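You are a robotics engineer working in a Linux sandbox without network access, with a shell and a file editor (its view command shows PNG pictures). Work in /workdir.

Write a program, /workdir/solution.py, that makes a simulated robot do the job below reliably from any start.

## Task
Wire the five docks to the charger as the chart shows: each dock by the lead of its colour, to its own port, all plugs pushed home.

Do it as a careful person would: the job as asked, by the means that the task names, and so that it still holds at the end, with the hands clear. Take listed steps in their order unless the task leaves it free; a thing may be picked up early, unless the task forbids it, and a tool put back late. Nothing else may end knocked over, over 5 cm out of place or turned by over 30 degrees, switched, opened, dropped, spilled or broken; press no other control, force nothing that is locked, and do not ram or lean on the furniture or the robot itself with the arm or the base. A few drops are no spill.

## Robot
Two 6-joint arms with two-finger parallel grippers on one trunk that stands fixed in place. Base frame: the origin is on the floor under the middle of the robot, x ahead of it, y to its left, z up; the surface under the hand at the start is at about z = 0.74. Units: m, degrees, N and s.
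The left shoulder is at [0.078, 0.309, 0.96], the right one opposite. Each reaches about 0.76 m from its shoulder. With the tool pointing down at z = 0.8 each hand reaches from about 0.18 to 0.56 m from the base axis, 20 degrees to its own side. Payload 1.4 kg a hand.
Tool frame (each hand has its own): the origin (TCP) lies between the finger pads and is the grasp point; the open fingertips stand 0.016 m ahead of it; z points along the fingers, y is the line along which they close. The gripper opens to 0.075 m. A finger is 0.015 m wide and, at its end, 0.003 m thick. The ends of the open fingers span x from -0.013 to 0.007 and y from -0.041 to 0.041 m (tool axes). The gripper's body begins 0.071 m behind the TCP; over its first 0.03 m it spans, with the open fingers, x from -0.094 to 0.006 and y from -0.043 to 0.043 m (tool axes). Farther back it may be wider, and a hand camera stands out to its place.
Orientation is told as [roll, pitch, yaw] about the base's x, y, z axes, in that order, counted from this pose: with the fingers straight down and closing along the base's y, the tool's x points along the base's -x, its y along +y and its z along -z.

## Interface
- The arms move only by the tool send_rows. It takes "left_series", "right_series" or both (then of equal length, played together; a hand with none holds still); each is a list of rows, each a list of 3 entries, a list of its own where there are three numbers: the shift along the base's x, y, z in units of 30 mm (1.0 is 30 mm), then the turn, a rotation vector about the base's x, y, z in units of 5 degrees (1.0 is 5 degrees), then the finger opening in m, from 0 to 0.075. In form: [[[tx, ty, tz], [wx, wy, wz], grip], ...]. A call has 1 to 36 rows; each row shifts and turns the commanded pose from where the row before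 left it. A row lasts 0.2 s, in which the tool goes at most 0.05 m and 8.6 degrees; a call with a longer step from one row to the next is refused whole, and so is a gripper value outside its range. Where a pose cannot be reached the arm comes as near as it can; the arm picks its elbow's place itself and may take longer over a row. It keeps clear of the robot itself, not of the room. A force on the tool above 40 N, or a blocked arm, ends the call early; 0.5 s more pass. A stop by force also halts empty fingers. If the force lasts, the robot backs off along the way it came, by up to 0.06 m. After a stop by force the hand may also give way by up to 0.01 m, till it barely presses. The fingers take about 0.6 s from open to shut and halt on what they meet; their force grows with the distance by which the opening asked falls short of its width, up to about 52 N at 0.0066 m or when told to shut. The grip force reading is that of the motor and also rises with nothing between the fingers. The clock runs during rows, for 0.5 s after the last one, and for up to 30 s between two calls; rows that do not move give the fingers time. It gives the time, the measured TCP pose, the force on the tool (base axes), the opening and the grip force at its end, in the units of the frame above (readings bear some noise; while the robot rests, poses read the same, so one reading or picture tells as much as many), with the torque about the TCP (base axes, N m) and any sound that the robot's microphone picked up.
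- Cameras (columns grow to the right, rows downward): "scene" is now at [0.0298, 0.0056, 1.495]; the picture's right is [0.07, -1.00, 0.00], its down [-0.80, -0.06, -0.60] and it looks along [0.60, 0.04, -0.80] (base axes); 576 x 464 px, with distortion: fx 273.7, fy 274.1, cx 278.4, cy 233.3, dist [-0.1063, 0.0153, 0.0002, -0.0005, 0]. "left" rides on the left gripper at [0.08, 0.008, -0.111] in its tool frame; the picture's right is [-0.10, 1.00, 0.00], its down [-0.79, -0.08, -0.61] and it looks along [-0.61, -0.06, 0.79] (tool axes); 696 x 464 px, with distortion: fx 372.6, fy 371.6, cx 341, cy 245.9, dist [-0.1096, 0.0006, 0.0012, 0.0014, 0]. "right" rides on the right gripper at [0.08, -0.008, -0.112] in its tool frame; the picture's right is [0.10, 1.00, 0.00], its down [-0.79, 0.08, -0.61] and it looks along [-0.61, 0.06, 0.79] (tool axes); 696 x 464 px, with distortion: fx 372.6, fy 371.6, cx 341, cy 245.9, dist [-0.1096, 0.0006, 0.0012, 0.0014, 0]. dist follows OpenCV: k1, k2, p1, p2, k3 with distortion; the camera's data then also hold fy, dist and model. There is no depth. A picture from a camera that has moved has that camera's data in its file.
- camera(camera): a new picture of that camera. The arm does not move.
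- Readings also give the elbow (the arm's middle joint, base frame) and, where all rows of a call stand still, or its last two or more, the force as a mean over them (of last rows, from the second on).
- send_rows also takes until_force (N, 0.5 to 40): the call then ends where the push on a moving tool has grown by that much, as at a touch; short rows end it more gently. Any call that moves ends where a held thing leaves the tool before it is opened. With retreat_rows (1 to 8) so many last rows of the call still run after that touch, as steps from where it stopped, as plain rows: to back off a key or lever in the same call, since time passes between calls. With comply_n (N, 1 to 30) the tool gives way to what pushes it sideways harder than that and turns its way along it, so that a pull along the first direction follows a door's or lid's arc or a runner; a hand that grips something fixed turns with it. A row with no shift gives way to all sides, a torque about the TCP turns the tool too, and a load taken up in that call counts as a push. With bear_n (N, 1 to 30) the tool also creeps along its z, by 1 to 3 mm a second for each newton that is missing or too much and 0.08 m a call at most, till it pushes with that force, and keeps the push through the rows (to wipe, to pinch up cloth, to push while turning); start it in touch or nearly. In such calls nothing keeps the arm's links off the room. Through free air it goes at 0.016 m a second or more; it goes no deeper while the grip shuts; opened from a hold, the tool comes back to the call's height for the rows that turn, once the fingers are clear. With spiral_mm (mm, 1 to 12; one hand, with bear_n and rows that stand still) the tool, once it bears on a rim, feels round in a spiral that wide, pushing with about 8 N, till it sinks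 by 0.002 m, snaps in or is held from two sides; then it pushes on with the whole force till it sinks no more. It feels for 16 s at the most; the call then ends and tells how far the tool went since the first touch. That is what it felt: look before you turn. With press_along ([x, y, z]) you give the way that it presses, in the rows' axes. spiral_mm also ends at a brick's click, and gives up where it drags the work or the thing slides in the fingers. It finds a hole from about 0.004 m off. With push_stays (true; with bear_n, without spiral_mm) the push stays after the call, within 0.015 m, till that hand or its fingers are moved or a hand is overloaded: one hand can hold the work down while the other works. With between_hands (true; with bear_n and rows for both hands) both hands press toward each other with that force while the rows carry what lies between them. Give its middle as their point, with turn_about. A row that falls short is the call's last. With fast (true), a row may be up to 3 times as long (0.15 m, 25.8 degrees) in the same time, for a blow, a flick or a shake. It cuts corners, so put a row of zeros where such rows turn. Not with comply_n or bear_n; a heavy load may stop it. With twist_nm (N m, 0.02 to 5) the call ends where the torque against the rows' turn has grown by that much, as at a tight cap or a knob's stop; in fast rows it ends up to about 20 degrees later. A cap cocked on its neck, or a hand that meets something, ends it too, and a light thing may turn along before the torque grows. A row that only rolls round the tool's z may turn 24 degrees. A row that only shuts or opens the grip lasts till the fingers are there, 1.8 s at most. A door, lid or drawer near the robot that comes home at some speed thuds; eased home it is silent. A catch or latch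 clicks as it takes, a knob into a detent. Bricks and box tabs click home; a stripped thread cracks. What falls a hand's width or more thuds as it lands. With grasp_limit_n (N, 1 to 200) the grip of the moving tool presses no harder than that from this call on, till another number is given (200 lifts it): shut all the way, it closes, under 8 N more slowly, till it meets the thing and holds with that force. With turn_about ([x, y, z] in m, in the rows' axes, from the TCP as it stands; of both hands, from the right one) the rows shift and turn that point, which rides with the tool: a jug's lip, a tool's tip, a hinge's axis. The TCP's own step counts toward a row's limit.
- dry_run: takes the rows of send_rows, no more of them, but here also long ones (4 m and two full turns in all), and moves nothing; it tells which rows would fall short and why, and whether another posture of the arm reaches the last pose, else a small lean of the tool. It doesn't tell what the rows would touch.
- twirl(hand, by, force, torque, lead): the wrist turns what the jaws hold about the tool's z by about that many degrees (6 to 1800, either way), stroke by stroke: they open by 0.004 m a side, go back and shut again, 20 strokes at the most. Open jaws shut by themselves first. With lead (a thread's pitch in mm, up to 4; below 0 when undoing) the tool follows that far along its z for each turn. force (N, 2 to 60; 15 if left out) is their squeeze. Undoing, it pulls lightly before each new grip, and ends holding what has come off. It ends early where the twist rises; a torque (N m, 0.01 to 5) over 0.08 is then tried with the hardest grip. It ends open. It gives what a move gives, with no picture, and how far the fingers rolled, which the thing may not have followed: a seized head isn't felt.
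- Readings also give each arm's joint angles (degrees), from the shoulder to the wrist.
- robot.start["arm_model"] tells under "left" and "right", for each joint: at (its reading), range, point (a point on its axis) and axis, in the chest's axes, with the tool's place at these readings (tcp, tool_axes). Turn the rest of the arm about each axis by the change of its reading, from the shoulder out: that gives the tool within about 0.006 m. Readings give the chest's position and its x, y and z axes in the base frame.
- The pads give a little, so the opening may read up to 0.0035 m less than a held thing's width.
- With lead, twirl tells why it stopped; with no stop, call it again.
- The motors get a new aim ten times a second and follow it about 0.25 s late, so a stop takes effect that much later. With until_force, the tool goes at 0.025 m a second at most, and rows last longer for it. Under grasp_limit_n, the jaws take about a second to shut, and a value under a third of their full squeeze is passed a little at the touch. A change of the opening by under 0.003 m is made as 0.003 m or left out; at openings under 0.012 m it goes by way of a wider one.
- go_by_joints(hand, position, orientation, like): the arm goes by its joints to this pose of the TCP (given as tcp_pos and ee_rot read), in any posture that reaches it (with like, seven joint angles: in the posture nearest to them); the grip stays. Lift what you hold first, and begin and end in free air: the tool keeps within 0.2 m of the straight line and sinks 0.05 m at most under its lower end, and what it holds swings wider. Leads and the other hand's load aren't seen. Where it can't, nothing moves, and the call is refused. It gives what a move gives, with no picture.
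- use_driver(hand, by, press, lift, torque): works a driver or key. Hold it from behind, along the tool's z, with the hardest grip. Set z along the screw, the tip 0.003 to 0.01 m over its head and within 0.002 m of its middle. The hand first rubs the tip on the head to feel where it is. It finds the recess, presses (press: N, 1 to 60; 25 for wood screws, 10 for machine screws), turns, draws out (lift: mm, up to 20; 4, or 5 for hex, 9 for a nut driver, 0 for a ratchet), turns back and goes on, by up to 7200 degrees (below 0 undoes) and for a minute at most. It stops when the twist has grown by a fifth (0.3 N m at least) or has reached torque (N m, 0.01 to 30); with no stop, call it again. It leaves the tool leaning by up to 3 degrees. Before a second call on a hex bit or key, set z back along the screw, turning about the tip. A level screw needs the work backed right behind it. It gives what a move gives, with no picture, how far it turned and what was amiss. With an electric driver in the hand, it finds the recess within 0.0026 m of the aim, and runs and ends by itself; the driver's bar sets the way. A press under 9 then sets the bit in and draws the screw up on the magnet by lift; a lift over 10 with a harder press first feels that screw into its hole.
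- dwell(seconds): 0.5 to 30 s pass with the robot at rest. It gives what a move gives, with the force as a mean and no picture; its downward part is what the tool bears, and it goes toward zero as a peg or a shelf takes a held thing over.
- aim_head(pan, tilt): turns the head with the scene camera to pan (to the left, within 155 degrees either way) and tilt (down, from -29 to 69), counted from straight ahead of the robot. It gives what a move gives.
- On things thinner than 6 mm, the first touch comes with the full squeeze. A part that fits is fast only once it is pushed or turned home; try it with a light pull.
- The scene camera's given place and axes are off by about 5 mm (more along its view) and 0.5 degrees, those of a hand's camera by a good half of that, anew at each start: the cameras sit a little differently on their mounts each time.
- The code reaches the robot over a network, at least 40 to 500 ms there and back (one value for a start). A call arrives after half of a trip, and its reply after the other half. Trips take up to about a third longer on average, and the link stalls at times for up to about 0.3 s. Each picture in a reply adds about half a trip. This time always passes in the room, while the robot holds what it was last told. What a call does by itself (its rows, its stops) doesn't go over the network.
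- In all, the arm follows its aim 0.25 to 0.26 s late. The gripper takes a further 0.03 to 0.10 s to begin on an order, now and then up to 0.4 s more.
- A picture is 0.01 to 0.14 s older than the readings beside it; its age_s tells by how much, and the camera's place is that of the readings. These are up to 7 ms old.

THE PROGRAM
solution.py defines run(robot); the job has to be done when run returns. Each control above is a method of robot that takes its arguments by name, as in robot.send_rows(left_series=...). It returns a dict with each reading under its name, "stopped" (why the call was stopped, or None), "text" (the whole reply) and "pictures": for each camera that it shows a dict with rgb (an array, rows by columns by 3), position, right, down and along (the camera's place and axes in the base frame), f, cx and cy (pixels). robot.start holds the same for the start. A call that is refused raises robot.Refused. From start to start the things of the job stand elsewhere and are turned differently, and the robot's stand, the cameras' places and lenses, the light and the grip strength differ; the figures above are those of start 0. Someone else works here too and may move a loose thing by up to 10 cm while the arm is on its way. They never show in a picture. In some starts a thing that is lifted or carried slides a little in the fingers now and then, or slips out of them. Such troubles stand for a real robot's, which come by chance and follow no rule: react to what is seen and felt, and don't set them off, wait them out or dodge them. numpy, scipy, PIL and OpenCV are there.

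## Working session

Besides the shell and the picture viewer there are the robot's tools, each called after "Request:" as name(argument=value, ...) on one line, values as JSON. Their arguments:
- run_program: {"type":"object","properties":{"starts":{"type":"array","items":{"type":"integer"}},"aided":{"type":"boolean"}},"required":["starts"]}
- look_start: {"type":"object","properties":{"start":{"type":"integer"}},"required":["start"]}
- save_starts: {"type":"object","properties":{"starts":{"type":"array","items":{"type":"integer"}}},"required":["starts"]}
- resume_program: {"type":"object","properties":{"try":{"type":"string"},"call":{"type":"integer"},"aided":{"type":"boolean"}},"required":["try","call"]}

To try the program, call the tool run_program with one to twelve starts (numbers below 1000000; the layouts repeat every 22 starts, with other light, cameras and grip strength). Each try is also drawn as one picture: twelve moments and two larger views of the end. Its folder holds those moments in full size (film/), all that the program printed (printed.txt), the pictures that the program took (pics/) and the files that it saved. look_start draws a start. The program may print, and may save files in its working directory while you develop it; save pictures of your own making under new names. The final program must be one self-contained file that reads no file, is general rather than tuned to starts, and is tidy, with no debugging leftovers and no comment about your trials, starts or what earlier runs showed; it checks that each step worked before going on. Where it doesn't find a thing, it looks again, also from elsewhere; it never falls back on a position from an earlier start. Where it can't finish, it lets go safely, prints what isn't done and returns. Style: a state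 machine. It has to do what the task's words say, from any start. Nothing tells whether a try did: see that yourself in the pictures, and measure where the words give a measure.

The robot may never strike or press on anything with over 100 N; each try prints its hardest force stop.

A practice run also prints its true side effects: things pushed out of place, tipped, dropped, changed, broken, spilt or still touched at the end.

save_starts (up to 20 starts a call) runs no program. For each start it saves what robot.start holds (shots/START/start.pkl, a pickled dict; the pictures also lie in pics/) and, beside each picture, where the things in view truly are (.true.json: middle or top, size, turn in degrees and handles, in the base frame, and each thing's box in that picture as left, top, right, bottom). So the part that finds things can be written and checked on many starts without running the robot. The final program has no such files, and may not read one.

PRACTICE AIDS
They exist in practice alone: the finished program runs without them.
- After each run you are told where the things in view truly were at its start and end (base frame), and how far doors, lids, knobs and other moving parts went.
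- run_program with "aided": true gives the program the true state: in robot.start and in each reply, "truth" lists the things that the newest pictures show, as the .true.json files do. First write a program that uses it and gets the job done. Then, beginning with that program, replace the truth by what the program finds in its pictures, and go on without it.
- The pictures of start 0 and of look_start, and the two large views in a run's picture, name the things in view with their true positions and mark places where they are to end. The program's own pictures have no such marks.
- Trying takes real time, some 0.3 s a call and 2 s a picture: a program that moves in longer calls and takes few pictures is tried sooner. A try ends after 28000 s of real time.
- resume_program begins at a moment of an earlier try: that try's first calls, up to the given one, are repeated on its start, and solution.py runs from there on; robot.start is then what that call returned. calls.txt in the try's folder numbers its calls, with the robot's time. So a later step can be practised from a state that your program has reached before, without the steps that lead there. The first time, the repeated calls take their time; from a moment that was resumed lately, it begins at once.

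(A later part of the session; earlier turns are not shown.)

View /workdir/tmp/sc0.png

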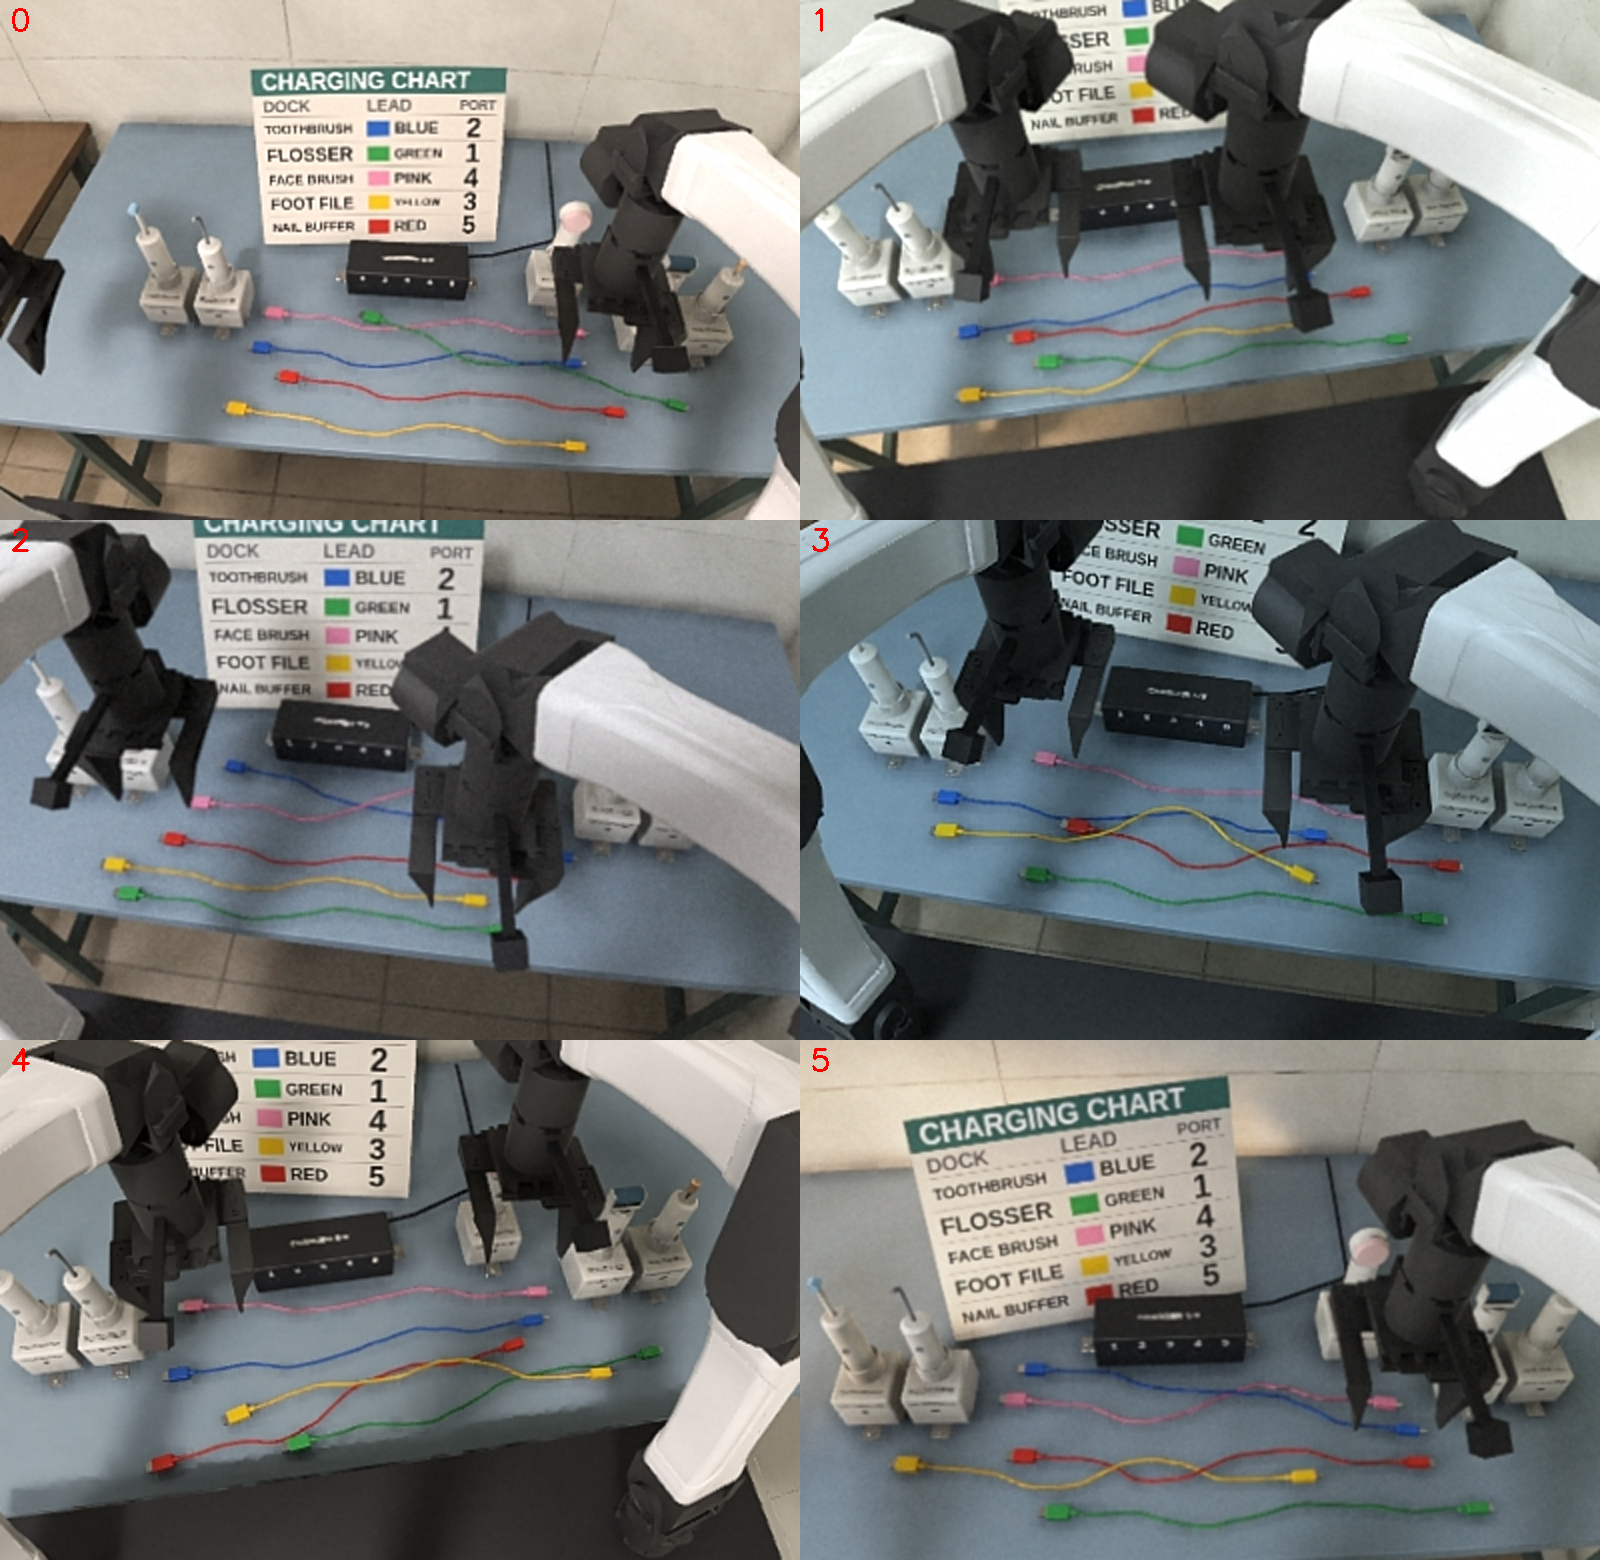

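View /workdir/tmp/sc1.png

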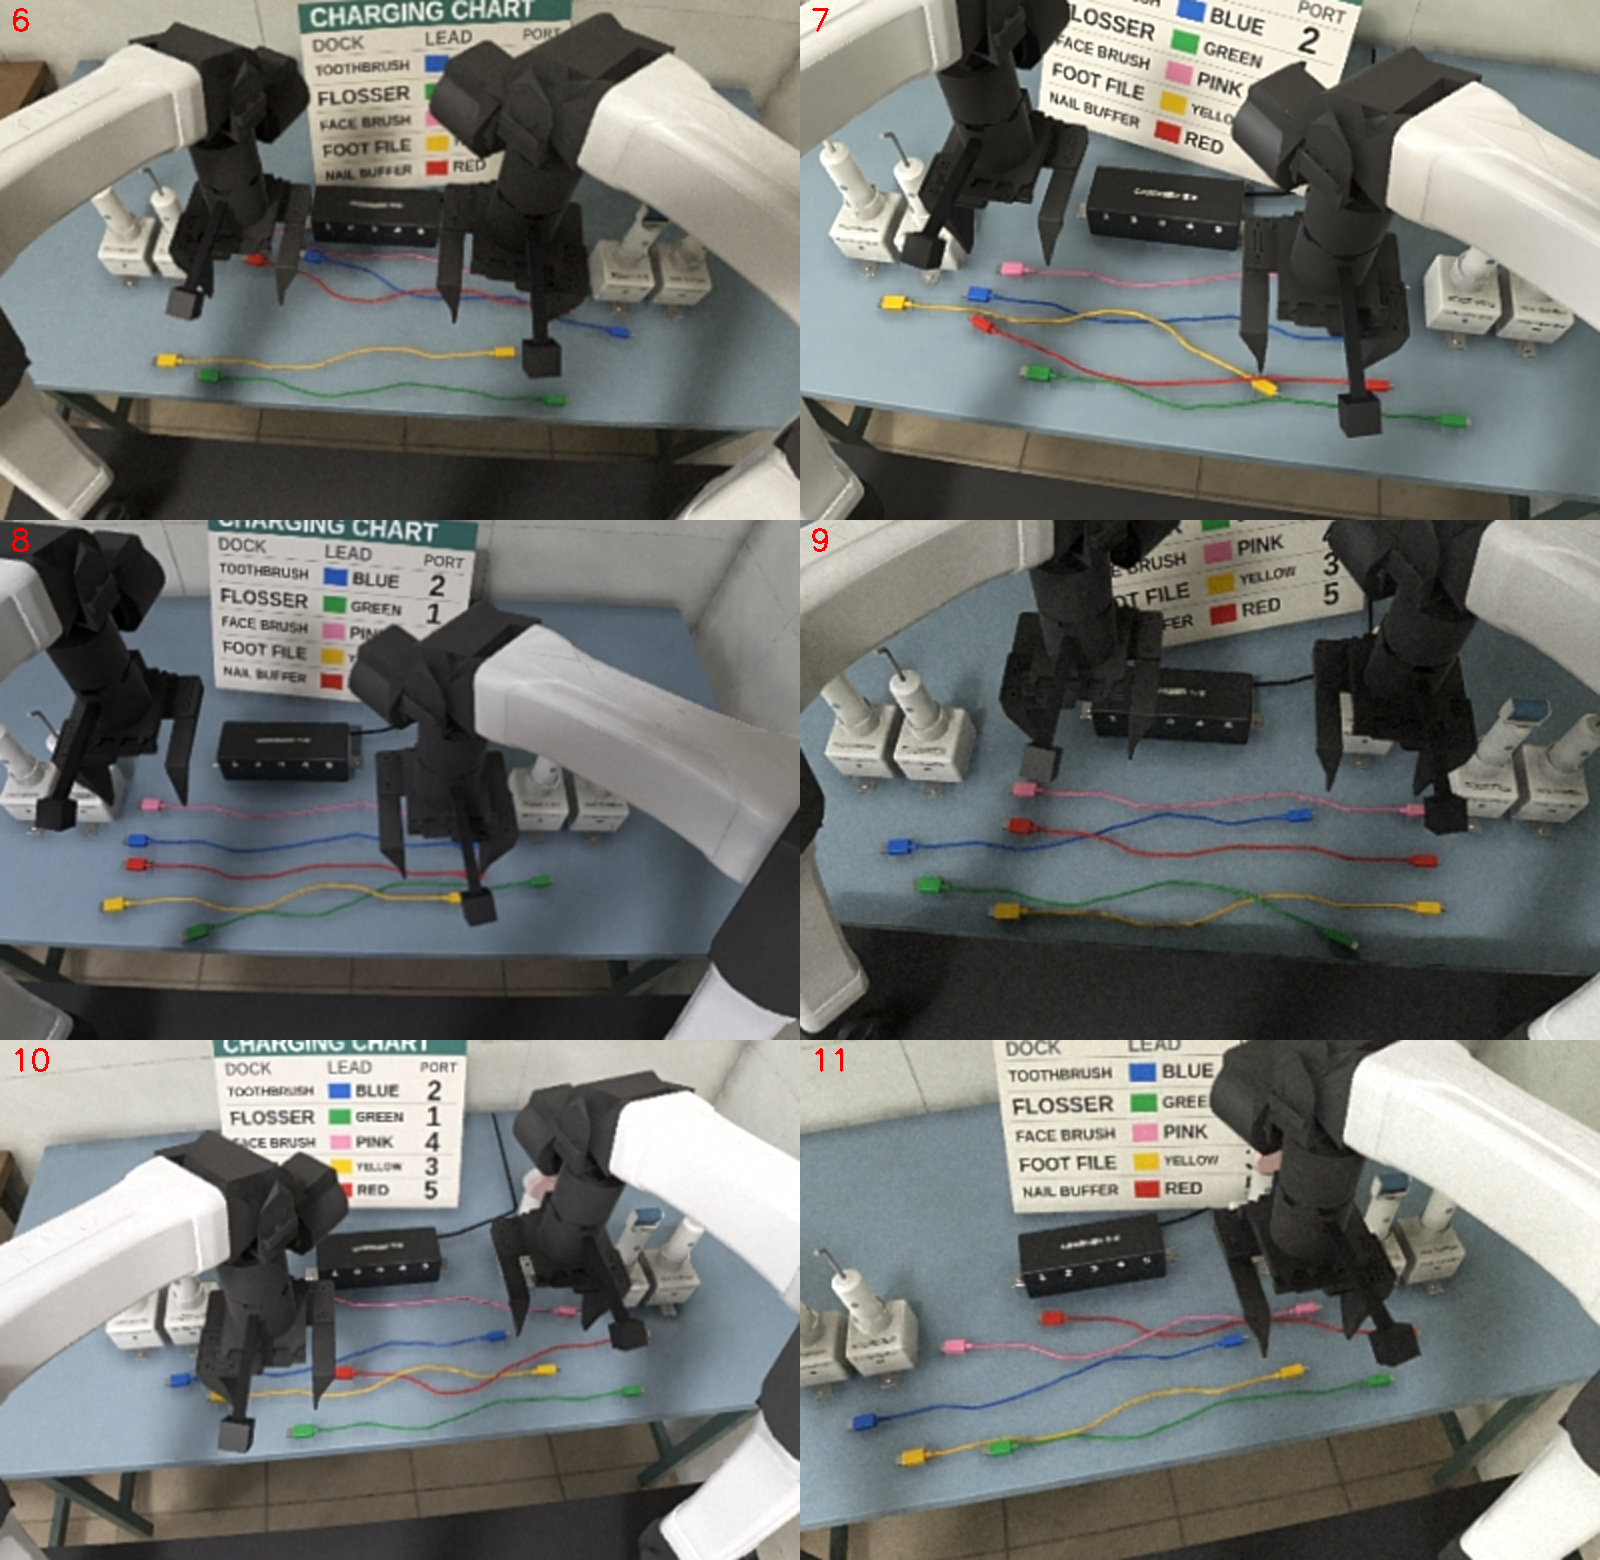

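View /workdir/tmp/sc2.png

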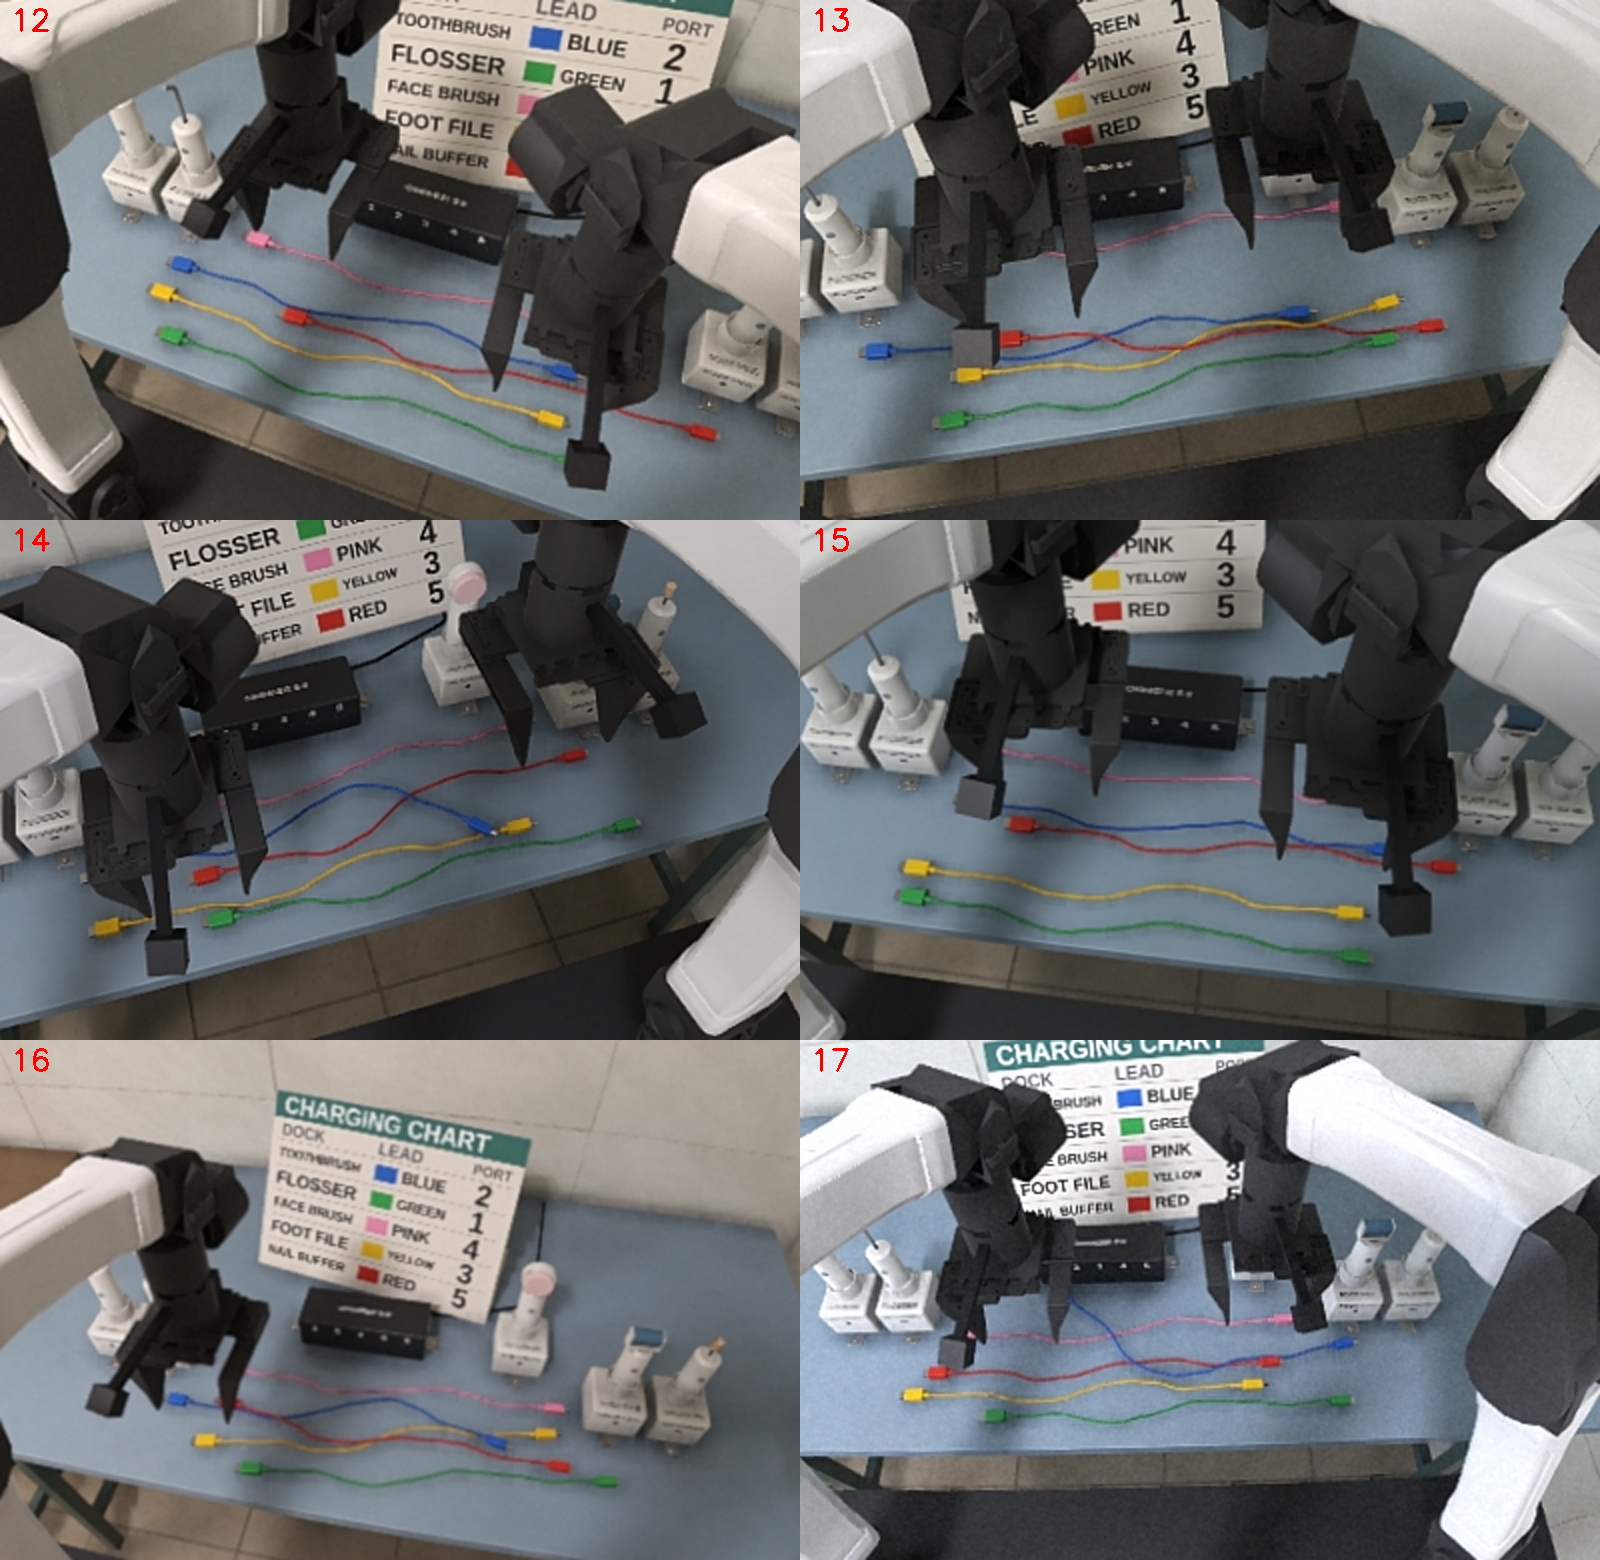

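View /workdir/tmp/sc3.png

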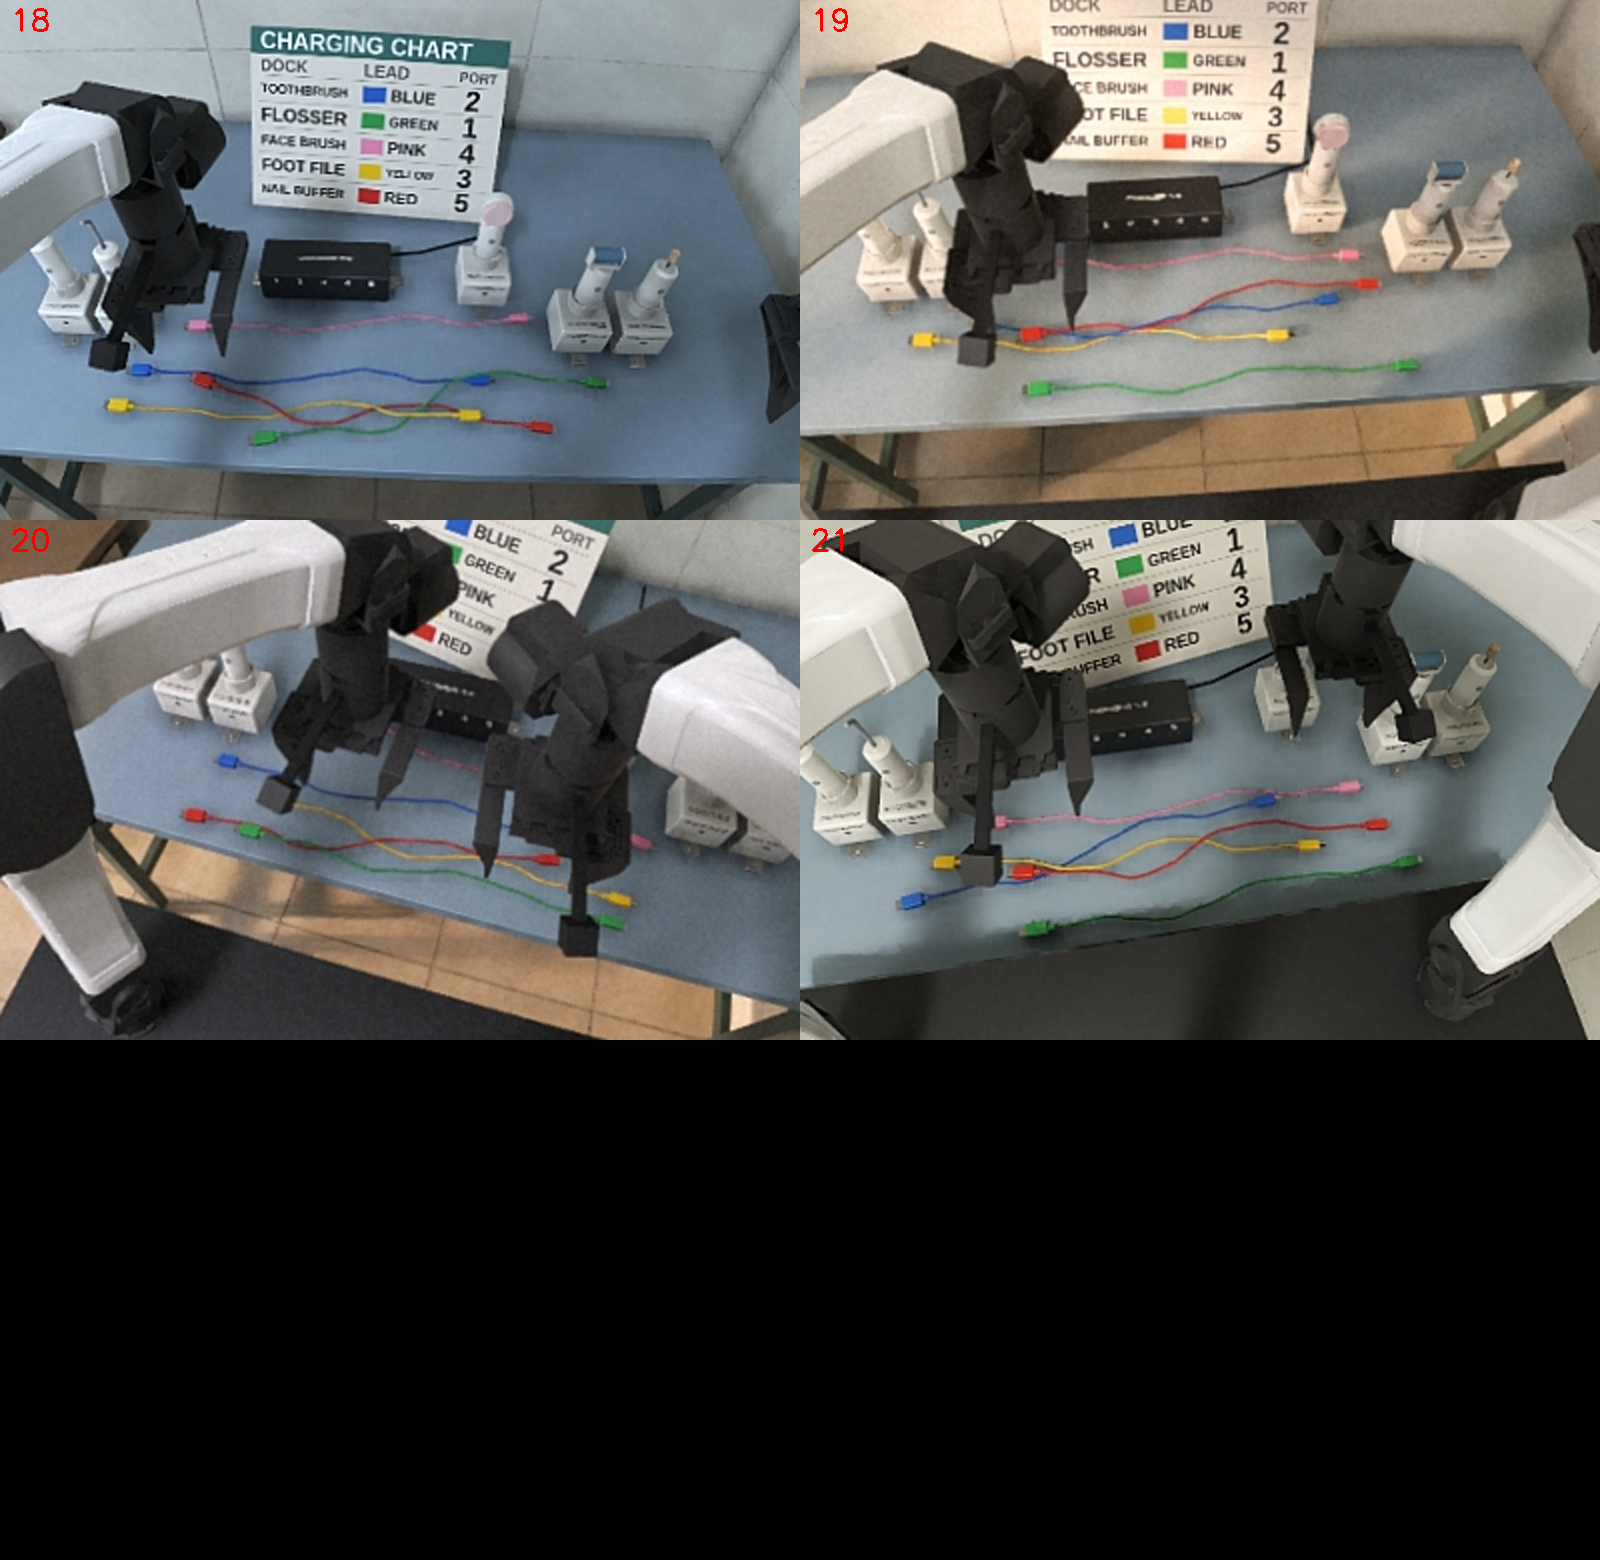

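```bash
cd /workdir; python3 -c "
import json
for s in range(22):
    T={}
    for c in ['scene','left','right']:
        for t in json.load(open(f'shots/{s}/pics/000_{c}.true.json'))['things']: T[t['name']]=t
    print('--',s,[ (n,T[n]['centre'],T[n]['yaw']) for n in T if 'plug' not in n and 'lead' not in n])
    for col in ['blue','green','pink','yellow','red']:
        print('  ',col,[(T[n]['centre'],T[n]['yaw'],T[n]['tilt'],T[n]['foot_top_z']) if n in T else None for n in (col+' flat plug',col+' small plug')])
"
```

```text
-- 0 [('cordless toothbrush', [0.533, 0.38, 0.883], -90.0)]
   blue [([0.45, 0.218, 0.745], -1.0, 90, [0.74, 0.751]), ([0.456, -0.27, 0.746], -178.0, 87, [0.74, 0.753])]
   green [([0.519, 0.048, 0.746], -17.0, 87, [0.74, 0.753]), ([0.393, -0.422, 0.745], 166.0, 90, [0.74, 0.751])]
   pink [([0.516, 0.209, 0.745], 0.0, 90, [0.74, 0.751]), ([0.511, -0.283, 0.745], 180.0, 90, [0.74, 0.751])]
   yellow [([0.344, 0.234, 0.745], -3.0, 90, [0.74, 0.751]), ([0.32, -0.258, 0.745], 177.0, 90, [0.74, 0.751])]
   red [([0.402, 0.167, 0.745], -3.0, 90, [0.74, 0.751]), ([0.377, -0.323, 0.745], 177.0, 90, [0.74, 0.751])]
-- 1 [('cordless flosser', [0.483, 0.29, 0.881], -90.0)]
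   blue [([0.368, 0.24, 0.745], 2.0, 90, [0.74, 0.751]), ([0.388, -0.251, 0.745], -178.0, 90, [0.74, 0.751])]
   green [([0.306, 0.128, 0.745], -3.0, 90, [0.74, 0.751]), ([0.27, -0.36, 0.745], 175.0, 90, [0.74, 0.751])]
   pink [([0.448, 0.211, 0.745], -2.0, 90, [0.74, 0.751]), ([0.433, -0.281, 0.745], 178.0, 90, [0.74, 0.751])]
   yellow [([0.274, 0.235, 0.745], -3.0, 90, [0.74, 0.751]), ([0.313, -0.243, 0.745], 180.0, 90, [0.74, 0.751])]
   red [([0.349, 0.162, 0.745], 0.0, 90, [0.74, 0.751]), ([0.349, -0.329, 0.745], -180.0, 90, [0.74, 0.751])]
-- 2 [('cordless flosser', [0.533, 0.44, 0.881], -90.0)]
   blue [([0.543, 0.302, 0.745], -5.0, 90, [0.74, 0.751]), ([0.452, -0.183, 0.745], 171.0, 90, [0.74, 0.751])]
   green [([0.32, 0.392, 0.745], 1.0, 90, [0.74, 0.751]), ([0.332, -0.099, 0.745], -179.0, 90, [0.74, 0.751])]
   pink [([0.473, 0.335, 0.745], 5.0, 90, [0.74, 0.751]), ([0.516, -0.142, 0.745], 174.0, 90, [0.74, 0.751])]
   yellow [([0.359, 0.426, 0.745], 1.0, 90, [0.74, 0.751]), ([0.371, -0.066, 0.745], -179.0, 90, [0.74, 0.751])]
   red [([0.409, 0.356, 0.745], 0.0, 90, [0.74, 0.751]), ([0.41, -0.135, 0.745], -180.0, 90, [0.74, 0.751])]
-- 3 [('cordless flosser', [0.483, 0.39, 0.881], -90.0)]
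   blue [([0.378, 0.382, 0.745], 2.0, 90, [0.74, 0.751]), ([0.394, -0.11, 0.745], -178.0, 90, [0.74, 0.751])]
   green [([0.288, 0.234, 0.745], 2.0, 90, [0.74, 0.751]), ([0.301, -0.256, 0.745], -178.0, 90, [0.74, 0.751])]
   pink [([0.457, 0.264, 0.745], -3.0, 90, [0.74, 0.751]), ([0.427, -0.227, 0.745], 177.0, 90, [0.74, 0.751])]
   yellow [([0.33, 0.368, 0.745], 6.0, 90, [0.74, 0.751]), ([0.336, -0.096, 0.746], 162.0, 88, [0.74, 0.752])]
   red [([0.361, 0.197, 0.745], -3.0, 90, [0.74, 0.751]), ([0.375, -0.28, 0.745], -178.0, 90, [0.74, 0.751])]
-- 4 [('cordless face brush', [0.513, -0.25, 0.865], -90.0)]
   blue [([0.354, 0.207, 0.745], 1.0, 90, [0.74, 0.751]), ([0.361, -0.285, 0.745], -179.0, 90, [0.74, 0.751])]
   green [([0.237, 0.055, 0.745], 7.0, 90, [0.74, 0.751]), ([0.287, -0.433, 0.745], -176.0, 90, [0.74, 0.751])]
   pink [([0.456, 0.186, 0.745], -6.0, 90, [0.74, 0.751]), ([0.404, -0.303, 0.745], 174.0, 90, [0.74, 0.751])]
   yellow [([0.286, 0.13, 0.745], 16.0, 90, [0.74, 0.751]), ([0.268, -0.355, 0.745], 176.0, 90, [0.74, 0.751])]
   red [([0.235, 0.229, 0.745], 10.0, 90, [0.74, 0.751]), ([0.328, -0.246, 0.745], -170.0, 90, [0.74, 0.751])]
-- 5 [('cordless toothbrush', [0.533, 0.38, 0.883], -90.0)]
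   blue [([0.563, 0.176, 0.745], -3.0, 90, [0.74, 0.751]), ([0.45, -0.302, 0.745], 170.0, 90, [0.74, 0.751])]
   green [([0.358, 0.132, 0.745], -2.0, 90, [0.74, 0.751]), ([0.341, -0.359, 0.745], 178.0, 90, [0.74, 0.751])]
   pink [([0.515, 0.197, 0.745], -5.0, 90, [0.74, 0.751]), ([0.491, -0.282, 0.745], 169.0, 90, [0.74, 0.751])]
   yellow [([0.426, 0.322, 0.745], -5.0, 90, [0.74, 0.751]), ([0.393, -0.16, 0.745], -180.0, 90, [0.74, 0.751])]
   red [([0.433, 0.178, 0.745], -3.0, 90, [0.74, 0.751]), ([0.405, -0.302, 0.745], 176.0, 90, [0.74, 0.751])]
-- 6 [('cordless flosser', [0.483, 0.34, 0.881], -90.0)]
   blue [([0.485, 0.142, 0.745], -10.0, 90, [0.74, 0.751]), ([0.38, -0.334, 0.745], 168.0, 90, [0.74, 0.751])]
   green [([0.276, 0.266, 0.745], -1.0, 90, [0.74, 0.751]), ([0.27, -0.224, 0.745], 179.0, 90, [0.74, 0.751])]
   pink [([0.559, 0.295, 0.745], -15.0, 90, [0.74, 0.751]), ([0.472, -0.187, 0.745], 176.0, 90, [0.74, 0.751])]
   yellow [([0.295, 0.334, 0.745], 5.0, 90, [0.74, 0.751]), ([0.339, -0.157, 0.745], -175.0, 90, [0.74, 0.751])]
   red [([0.474, 0.234, 0.745], -11.0, 90, [0.74, 0.751]), ([0.415, -0.243, 0.747], 173.0, 88, [0.74, 0.755])]
-- 7 [('cordless flosser', [0.483, 0.39, 0.881], -90.0)]
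   blue [([0.403, 0.316, 0.745], 0.0, 90, [0.74, 0.751]), ([0.403, -0.176, 0.745], -180.0, 90, [0.74, 0.751])]
   green [([0.308, 0.213, 0.745], 1.0, 90, [0.74, 0.751]), ([0.315, -0.277, 0.745], -179.0, 90, [0.74, 0.751])]
   pink [([0.446, 0.282, 0.745], 5.0, 90, [0.74, 0.751]), ([0.487, -0.209, 0.745], -175.0, 90, [0.74, 0.751])]
   yellow [([0.375, 0.421, 0.745], 4.0, 90, [0.74, 0.751]), ([0.329, -0.055, 0.745], 155.0, 90, [0.74, 0.751])]
   red [([0.361, 0.298, 0.748], 56.0, 90, [0.74, 0.757]), ([0.347, -0.187, 0.746], -128.0, 90, [0.74, 0.753])]
-- 8 [('cordless foot file', [0.483, -0.24, 0.86], -90.0)]
   blue [([0.403, 0.357, 0.745], 1.0, 90, [0.74, 0.751]), ([0.409, -0.135, 0.745], -179.0, 90, [0.74, 0.751])]
   green [([0.265, 0.243, 0.745], 23.0, 90, [0.74, 0.751]), ([0.35, -0.236, 0.745], -172.0, 90, [0.74, 0.751])]
   pink [([0.465, 0.35, 0.745], -1.0, 90, [0.74, 0.751]), ([0.459, -0.142, 0.745], 179.0, 90, [0.74, 0.751])]
   yellow [([0.301, 0.368, 0.745], 11.0, 90, [0.74, 0.751]), ([0.324, -0.118, 0.745], -180.0, 90, [0.74, 0.751])]
   red [([0.364, 0.351, 0.745], 0.0, 90, [0.74, 0.751]), ([0.361, -0.14, 0.745], 180.0, 90, [0.74, 0.751])]
-- 9 [('cordless face brush', [0.513, -0.2, 0.865], -90.0)]
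   blue [([0.291, 0.364, 0.745], 8.0, 90, [0.74, 0.751]), ([0.369, -0.121, 0.745], -171.0, 90, [0.74, 0.751])]
   green [([0.246, 0.314, 0.745], -1.0, 90, [0.74, 0.751]), ([0.218, -0.166, 0.745], 157.0, 90, [0.74, 0.751])]
   pink [([0.379, 0.221, 0.745], 1.0, 90, [0.74, 0.751]), ([0.386, -0.271, 0.745], -179.0, 90, [0.74, 0.751])]
   yellow [([0.222, 0.215, 0.745], 4.0, 90, [0.74, 0.751]), ([0.261, -0.272, 0.745], -180.0, 90, [0.74, 0.751])]
   red [([0.329, 0.219, 0.746], -4.0, 89, [0.74, 0.752]), ([0.319, -0.272, 0.745], -179.0, 90, [0.74, 0.751])]
-- 10 [('cordless face brush', [0.613, -0.3, 0.865], -90.0)]
   blue [([0.421, 0.263, 0.745], 4.0, 90, [0.74, 0.751]), ([0.451, -0.228, 0.745], -176.0, 90, [0.74, 0.751])]
   green [([0.322, 0.079, 0.745], 1.0, 90, [0.74, 0.751]), ([0.335, -0.411, 0.745], -179.0, 90, [0.74, 0.751])]
   pink [([0.574, 0.131, 0.745], -11.0, 90, [0.74, 0.751]), ([0.484, -0.353, 0.745], 169.0, 90, [0.74, 0.751])]
   yellow [([0.389, 0.198, 0.745], -2.0, 90, [0.74, 0.751]), ([0.383, -0.291, 0.745], -179.0, 90, [0.74, 0.751])]
   red [([0.409, 0.016, 0.745], -5.0, 90, [0.74, 0.751]), ([0.43, -0.457, 0.745], -176.0, 90, [0.74, 0.751])]
-- 11 [('cordless toothbrush', [0.533, 0.38, 0.883], -90.0)]
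   blue [([0.415, 0.32, 0.745], 3.0, 90, [0.74, 0.751]), ([0.441, -0.172, 0.745], -177.0, 90, [0.74, 0.751])]
   green [([0.347, 0.145, 0.745], -1.0, 90, [0.74, 0.751]), ([0.345, -0.345, 0.745], 180.0, 90, [0.74, 0.751])]
   pink [([0.505, 0.199, 0.745], -7.0, 90, [0.74, 0.751]), ([0.471, -0.285, 0.746], 180.0, 89, [0.74, 0.752])]
   yellow [([0.355, 0.254, 0.745], 3.0, 90, [0.74, 0.751]), ([0.381, -0.238, 0.745], -177.0, 90, [0.74, 0.751])]
   red [([0.525, 0.064, 0.745], -10.0, 90, [0.74, 0.751]), ([0.407, -0.408, 0.745], 165.0, 90, [0.74, 0.751])]
-- 12 [('cordless flosser', [0.483, 0.44, 0.881], -90.0)]
   blue [([0.376, 0.424, 0.745], 3.0, 90, [0.74, 0.751]), ([0.4, -0.068, 0.745], -177.0, 90, [0.74, 0.751])]
   green [([0.281, 0.386, 0.745], 2.0, 90, [0.74, 0.751]), ([0.298, -0.105, 0.745], -178.0, 90, [0.74, 0.751])]
   pink [([0.445, 0.349, 0.745], 1.0, 90, [0.74, 0.751]), ([0.454, -0.143, 0.745], -179.0, 90, [0.74, 0.751])]
   yellow [([0.33, 0.427, 0.745], 1.0, 90, [0.74, 0.751]), ([0.338, -0.066, 0.745], -179.0, 90, [0.74, 0.751])]
   red [([0.358, 0.257, 0.745], 3.0, 90, [0.74, 0.751]), ([0.382, -0.234, 0.745], -177.0, 90, [0.74, 0.751])]
-- 13 [('cordless face brush', [0.563, -0.25, 0.865], -90.0)]
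   blue [([0.377, 0.277, 0.745], -4.0, 90, [0.74, 0.751]), ([0.349, -0.212, 0.745], 177.0, 90, [0.74, 0.751])]
   green [([0.28, 0.19, 0.745], 2.0, 90, [0.74, 0.751]), ([0.298, -0.3, 0.745], -178.0, 90, [0.74, 0.751])]
   pink [([0.482, 0.19, 0.745], 1.0, 90, [0.74, 0.751]), ([0.487, -0.302, 0.745], -179.0, 90, [0.74, 0.751])]
   yellow [([0.332, 0.17, 0.745], 0.0, 90, [0.74, 0.751]), ([0.343, -0.319, 0.745], -172.0, 90, [0.74, 0.751])]
   red [([0.368, 0.123, 0.745], -4.0, 90, [0.74, 0.751]), ([0.306, -0.362, 0.745], 176.0, 90, [0.74, 0.751])]
-- 14 [('cordless foot file', [0.533, -0.44, 0.86], -90.0)]
   blue [([0.439, 0.2, 0.745], 1.0, 90, [0.74, 0.751]), ([0.374, -0.25, 0.75], 132.0, 93, [0.743, 0.757])]
   green [([0.345, 0.069, 0.745], -2.0, 90, [0.74, 0.751]), ([0.329, -0.421, 0.745], 178.0, 90, [0.74, 0.751])]
   pink [([0.492, 0.136, 0.745], 2.0, 90, [0.74, 0.751]), ([0.508, -0.356, 0.745], -178.0, 90, [0.74, 0.751])]
   yellow [([0.369, 0.196, 0.745], 0.0, 90, [0.74, 0.751]), ([0.364, -0.297, 0.745], 179.0, 90, [0.74, 0.751])]
   red [([0.403, 0.077, 0.745], 2.0, 90, [0.74, 0.751]), ([0.441, -0.403, 0.745], 179.0, 90, [0.74, 0.751])]
-- 15 [('cordless flosser', [0.483, 0.39, 0.881], -90.0)]
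   blue [([0.405, 0.304, 0.745], -1.0, 90, [0.74, 0.751]), ([0.4, -0.188, 0.745], 179.0, 90, [0.74, 0.751])]
   green [([0.276, 0.338, 0.745], -1.0, 90, [0.74, 0.751]), ([0.268, -0.153, 0.745], 179.0, 90, [0.74, 0.751])]
   pink [([0.482, 0.305, 0.745], -3.0, 90, [0.74, 0.751]), ([0.454, -0.186, 0.745], 177.0, 90, [0.74, 0.751])]
   yellow [([0.311, 0.343, 0.745], 1.0, 90, [0.74, 0.751]), ([0.318, -0.149, 0.745], -179.0, 90, [0.74, 0.751])]
   red [([0.381, 0.236, 0.745], 1.0, 90, [0.74, 0.751]), ([0.386, -0.255, 0.745], -179.0, 90, [0.74, 0.751])]
-- 16 [('cordless nail buffer', [0.533, -0.33, 0.861], -90.0)]
   blue [([0.427, 0.402, 0.745], -1.0, 90, [0.74, 0.751]), ([0.441, -0.077, 0.746], 165.0, 88, [0.74, 0.752])]
   green [([0.34, 0.256, 0.745], 8.0, 90, [0.74, 0.751]), ([0.405, -0.23, 0.745], -172.0, 90, [0.74, 0.751])]
   pink [([0.496, 0.333, 0.745], 2.0, 90, [0.74, 0.751]), ([0.511, -0.159, 0.745], -178.0, 90, [0.74, 0.751])]
   yellow [([0.369, 0.333, 0.745], 11.0, 90, [0.74, 0.751]), ([0.466, -0.147, 0.745], -171.0, 90, [0.74, 0.751])]
   red [([0.435, 0.321, 0.748], -8.0, 87, [0.74, 0.757]), ([0.419, -0.165, 0.745], 178.0, 90, [0.74, 0.751])]
-- 17 [('cordless face brush', [0.563, -0.15, 0.865], -90.0)]
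   blue [([0.496, 0.161, 0.745], -39.0, 90, [0.74, 0.751]), ([0.395, -0.272, 0.745], -170.0, 90, [0.74, 0.751])]
   green [([0.293, 0.24, 0.745], 1.0, 90, [0.74, 0.751]), ([0.303, -0.251, 0.745], -179.0, 90, [0.74, 0.751])]
   pink [([0.422, 0.305, 0.745], 2.0, 90, [0.74, 0.751]), ([0.44, -0.186, 0.745], -178.0, 90, [0.74, 0.751])]
   yellow [([0.327, 0.364, 0.745], 1.0, 90, [0.74, 0.751]), ([0.333, -0.128, 0.745], -179.0, 90, [0.74, 0.751])]
   red [([0.362, 0.335, 0.745], 1.0, 90, [0.74, 0.751]), ([0.368, -0.156, 0.745], -179.0, 90, [0.74, 0.751])]
-- 18 [('cordless nail buffer', [0.533, -0.38, 0.861], -90.0)]
   blue [([0.426, 0.354, 0.745], 1.0, 90, [0.74, 0.751]), ([0.431, -0.138, 0.745], -179.0, 90, [0.74, 0.751])]
   green [([0.333, 0.157, 0.745], 12.0, 90, [0.74, 0.751]), ([0.433, -0.307, 0.745], 176.0, 90, [0.74, 0.751])]
   pink [([0.506, 0.285, 0.745], 4.0, 90, [0.74, 0.751]), ([0.54, -0.206, 0.745], -171.0, 90, [0.74, 0.751])]
   yellow [([0.368, 0.371, 0.745], -1.0, 90, [0.74, 0.751]), ([0.375, -0.121, 0.75], -180.0, 89, [0.743, 0.756])]
   red [([0.413, 0.257, 0.745], -16.0, 90, [0.74, 0.751]), ([0.362, -0.218, 0.745], 173.0, 90, [0.74, 0.751])]
-- 19 [('cordless flosser', [0.533, 0.29, 0.881], -90.0)]
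   blue [([0.435, 0.243, 0.745], -10.0, 90, [0.74, 0.751]), ([0.445, -0.245, 0.745], -175.0, 90, [0.74, 0.751])]
   green [([0.335, 0.159, 0.745], 0.0, 90, [0.74, 0.751]), ([0.335, -0.331, 0.745], -180.0, 90, [0.74, 0.751])]
   pink [([0.54, 0.2, 0.745], -2.0, 90, [0.74, 0.751]), ([0.519, -0.291, 0.745], 178.0, 90, [0.74, 0.751])]
   yellow [([0.416, 0.326, 0.745], -3.0, 90, [0.74, 0.751]), ([0.393, -0.165, 0.745], 177.0, 90, [0.74, 0.751])]
   red [([0.415, 0.174, 0.748], 5.0, 89, [0.74, 0.756]), ([0.467, -0.307, 0.745], 175.0, 90, [0.74, 0.751])]
-- 20 [('cordless flosser', [0.533, 0.39, 0.881], -90.0), ('cordless face brush', [0.613, -0.15, 0.865], -90.0)]
   blue [([0.426, 0.377, 0.745], 2.0, 90, [0.74, 0.751]), ([0.44, -0.115, 0.745], -178.0, 90, [0.74, 0.751])]
   green [([0.328, 0.301, 0.746], 2.0, 87, [0.74, 0.753]), ([0.336, -0.19, 0.745], 178.0, 90, [0.74, 0.751])]
   pink [None, ([0.462, -0.217, 0.745], 167.0, 90, [0.74, 0.751])]
   yellow [([0.383, 0.29, 0.745], 5.0, 90, [0.74, 0.751]), ([0.369, -0.198, 0.745], 178.0, 90, [0.74, 0.751])]
   red [([0.328, 0.385, 0.745], 8.0, 90, [0.74, 0.751]), ([0.4, -0.097, 0.745], -168.0, 90, [0.74, 0.751])]
-- 21 [('cordless face brush', [0.513, -0.25, 0.865], -90.0)]
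   blue [([0.286, 0.299, 0.745], 7.0, 90, [0.74, 0.751]), ([0.353, -0.186, 0.745], -176.0, 90, [0.74, 0.751])]
   green [([0.224, 0.137, 0.745], 1.0, 90, [0.74, 0.751]), ([0.234, -0.354, 0.745], -179.0, 90, [0.74, 0.751])]
   pink [([0.381, 0.183, 0.745], -3.0, 90, [0.74, 0.751]), ([0.355, -0.308, 0.745], 176.0, 90, [0.74, 0.751])]
   yellow [([0.333, 0.255, 0.745], -5.0, 90, [0.74, 0.751]), ([0.279, -0.229, 0.745], 174.0, 90, [0.74, 0.751])]
   red [([0.302, 0.149, 0.748], -6.0, 89, [0.74, 0.755]), ([0.293, -0.329, 0.745], 174.0, 90, [0.74, 0.751])]
```

Request:
look_start(start=18)

```text
clock: 0.0
left_tcp_pos: [0.3371, 0.2053, 0.9796]
left_ee_rot: [0.0, 0.0, -0.5]
left_contact_force: [-0.4, -0.1, -0.3]
left_wrist_torque: [-0.02, -0.04, 0.0]
left_width: 0.075
left_grip_force: 0.1
left_joint angles: [16.5, 13.7, 0.0, 89.3, 76.9, 90.0, 16.0]
left_elbow: [0.139, 0.2771, 1.216]
right_tcp_pos: [0.2787, -0.4366, 0.9761]
right_ee_rot: [-0.4, 0.7, -0.7]
right_contact_force: [0.0, -0.5, 0.3]
right_wrist_torque: [-0.01, 0.0, 0.01]
right_width: 0.075
right_grip_force: 0.0
right_joint angles: [-27.2, 5.7, 0.0, 99.7, 75.1, 90.7, -26.5]
right_elbow: [0.101, -0.3209, 1.2228]
chest position: [0.0, -0.0001, 0.9601]
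chest axes: [[1.0, 0.0, 0.0], [0.0, 1.0, 0.0], [0.0, 0.0, 1.0]]
head pan, tilt: [2.6, 52.9]
pictures: runs/003_start18/pics/000_scene.png, runs/003_start18/pics/000_right.png, runs/003_start18/pics/000_left.png
```

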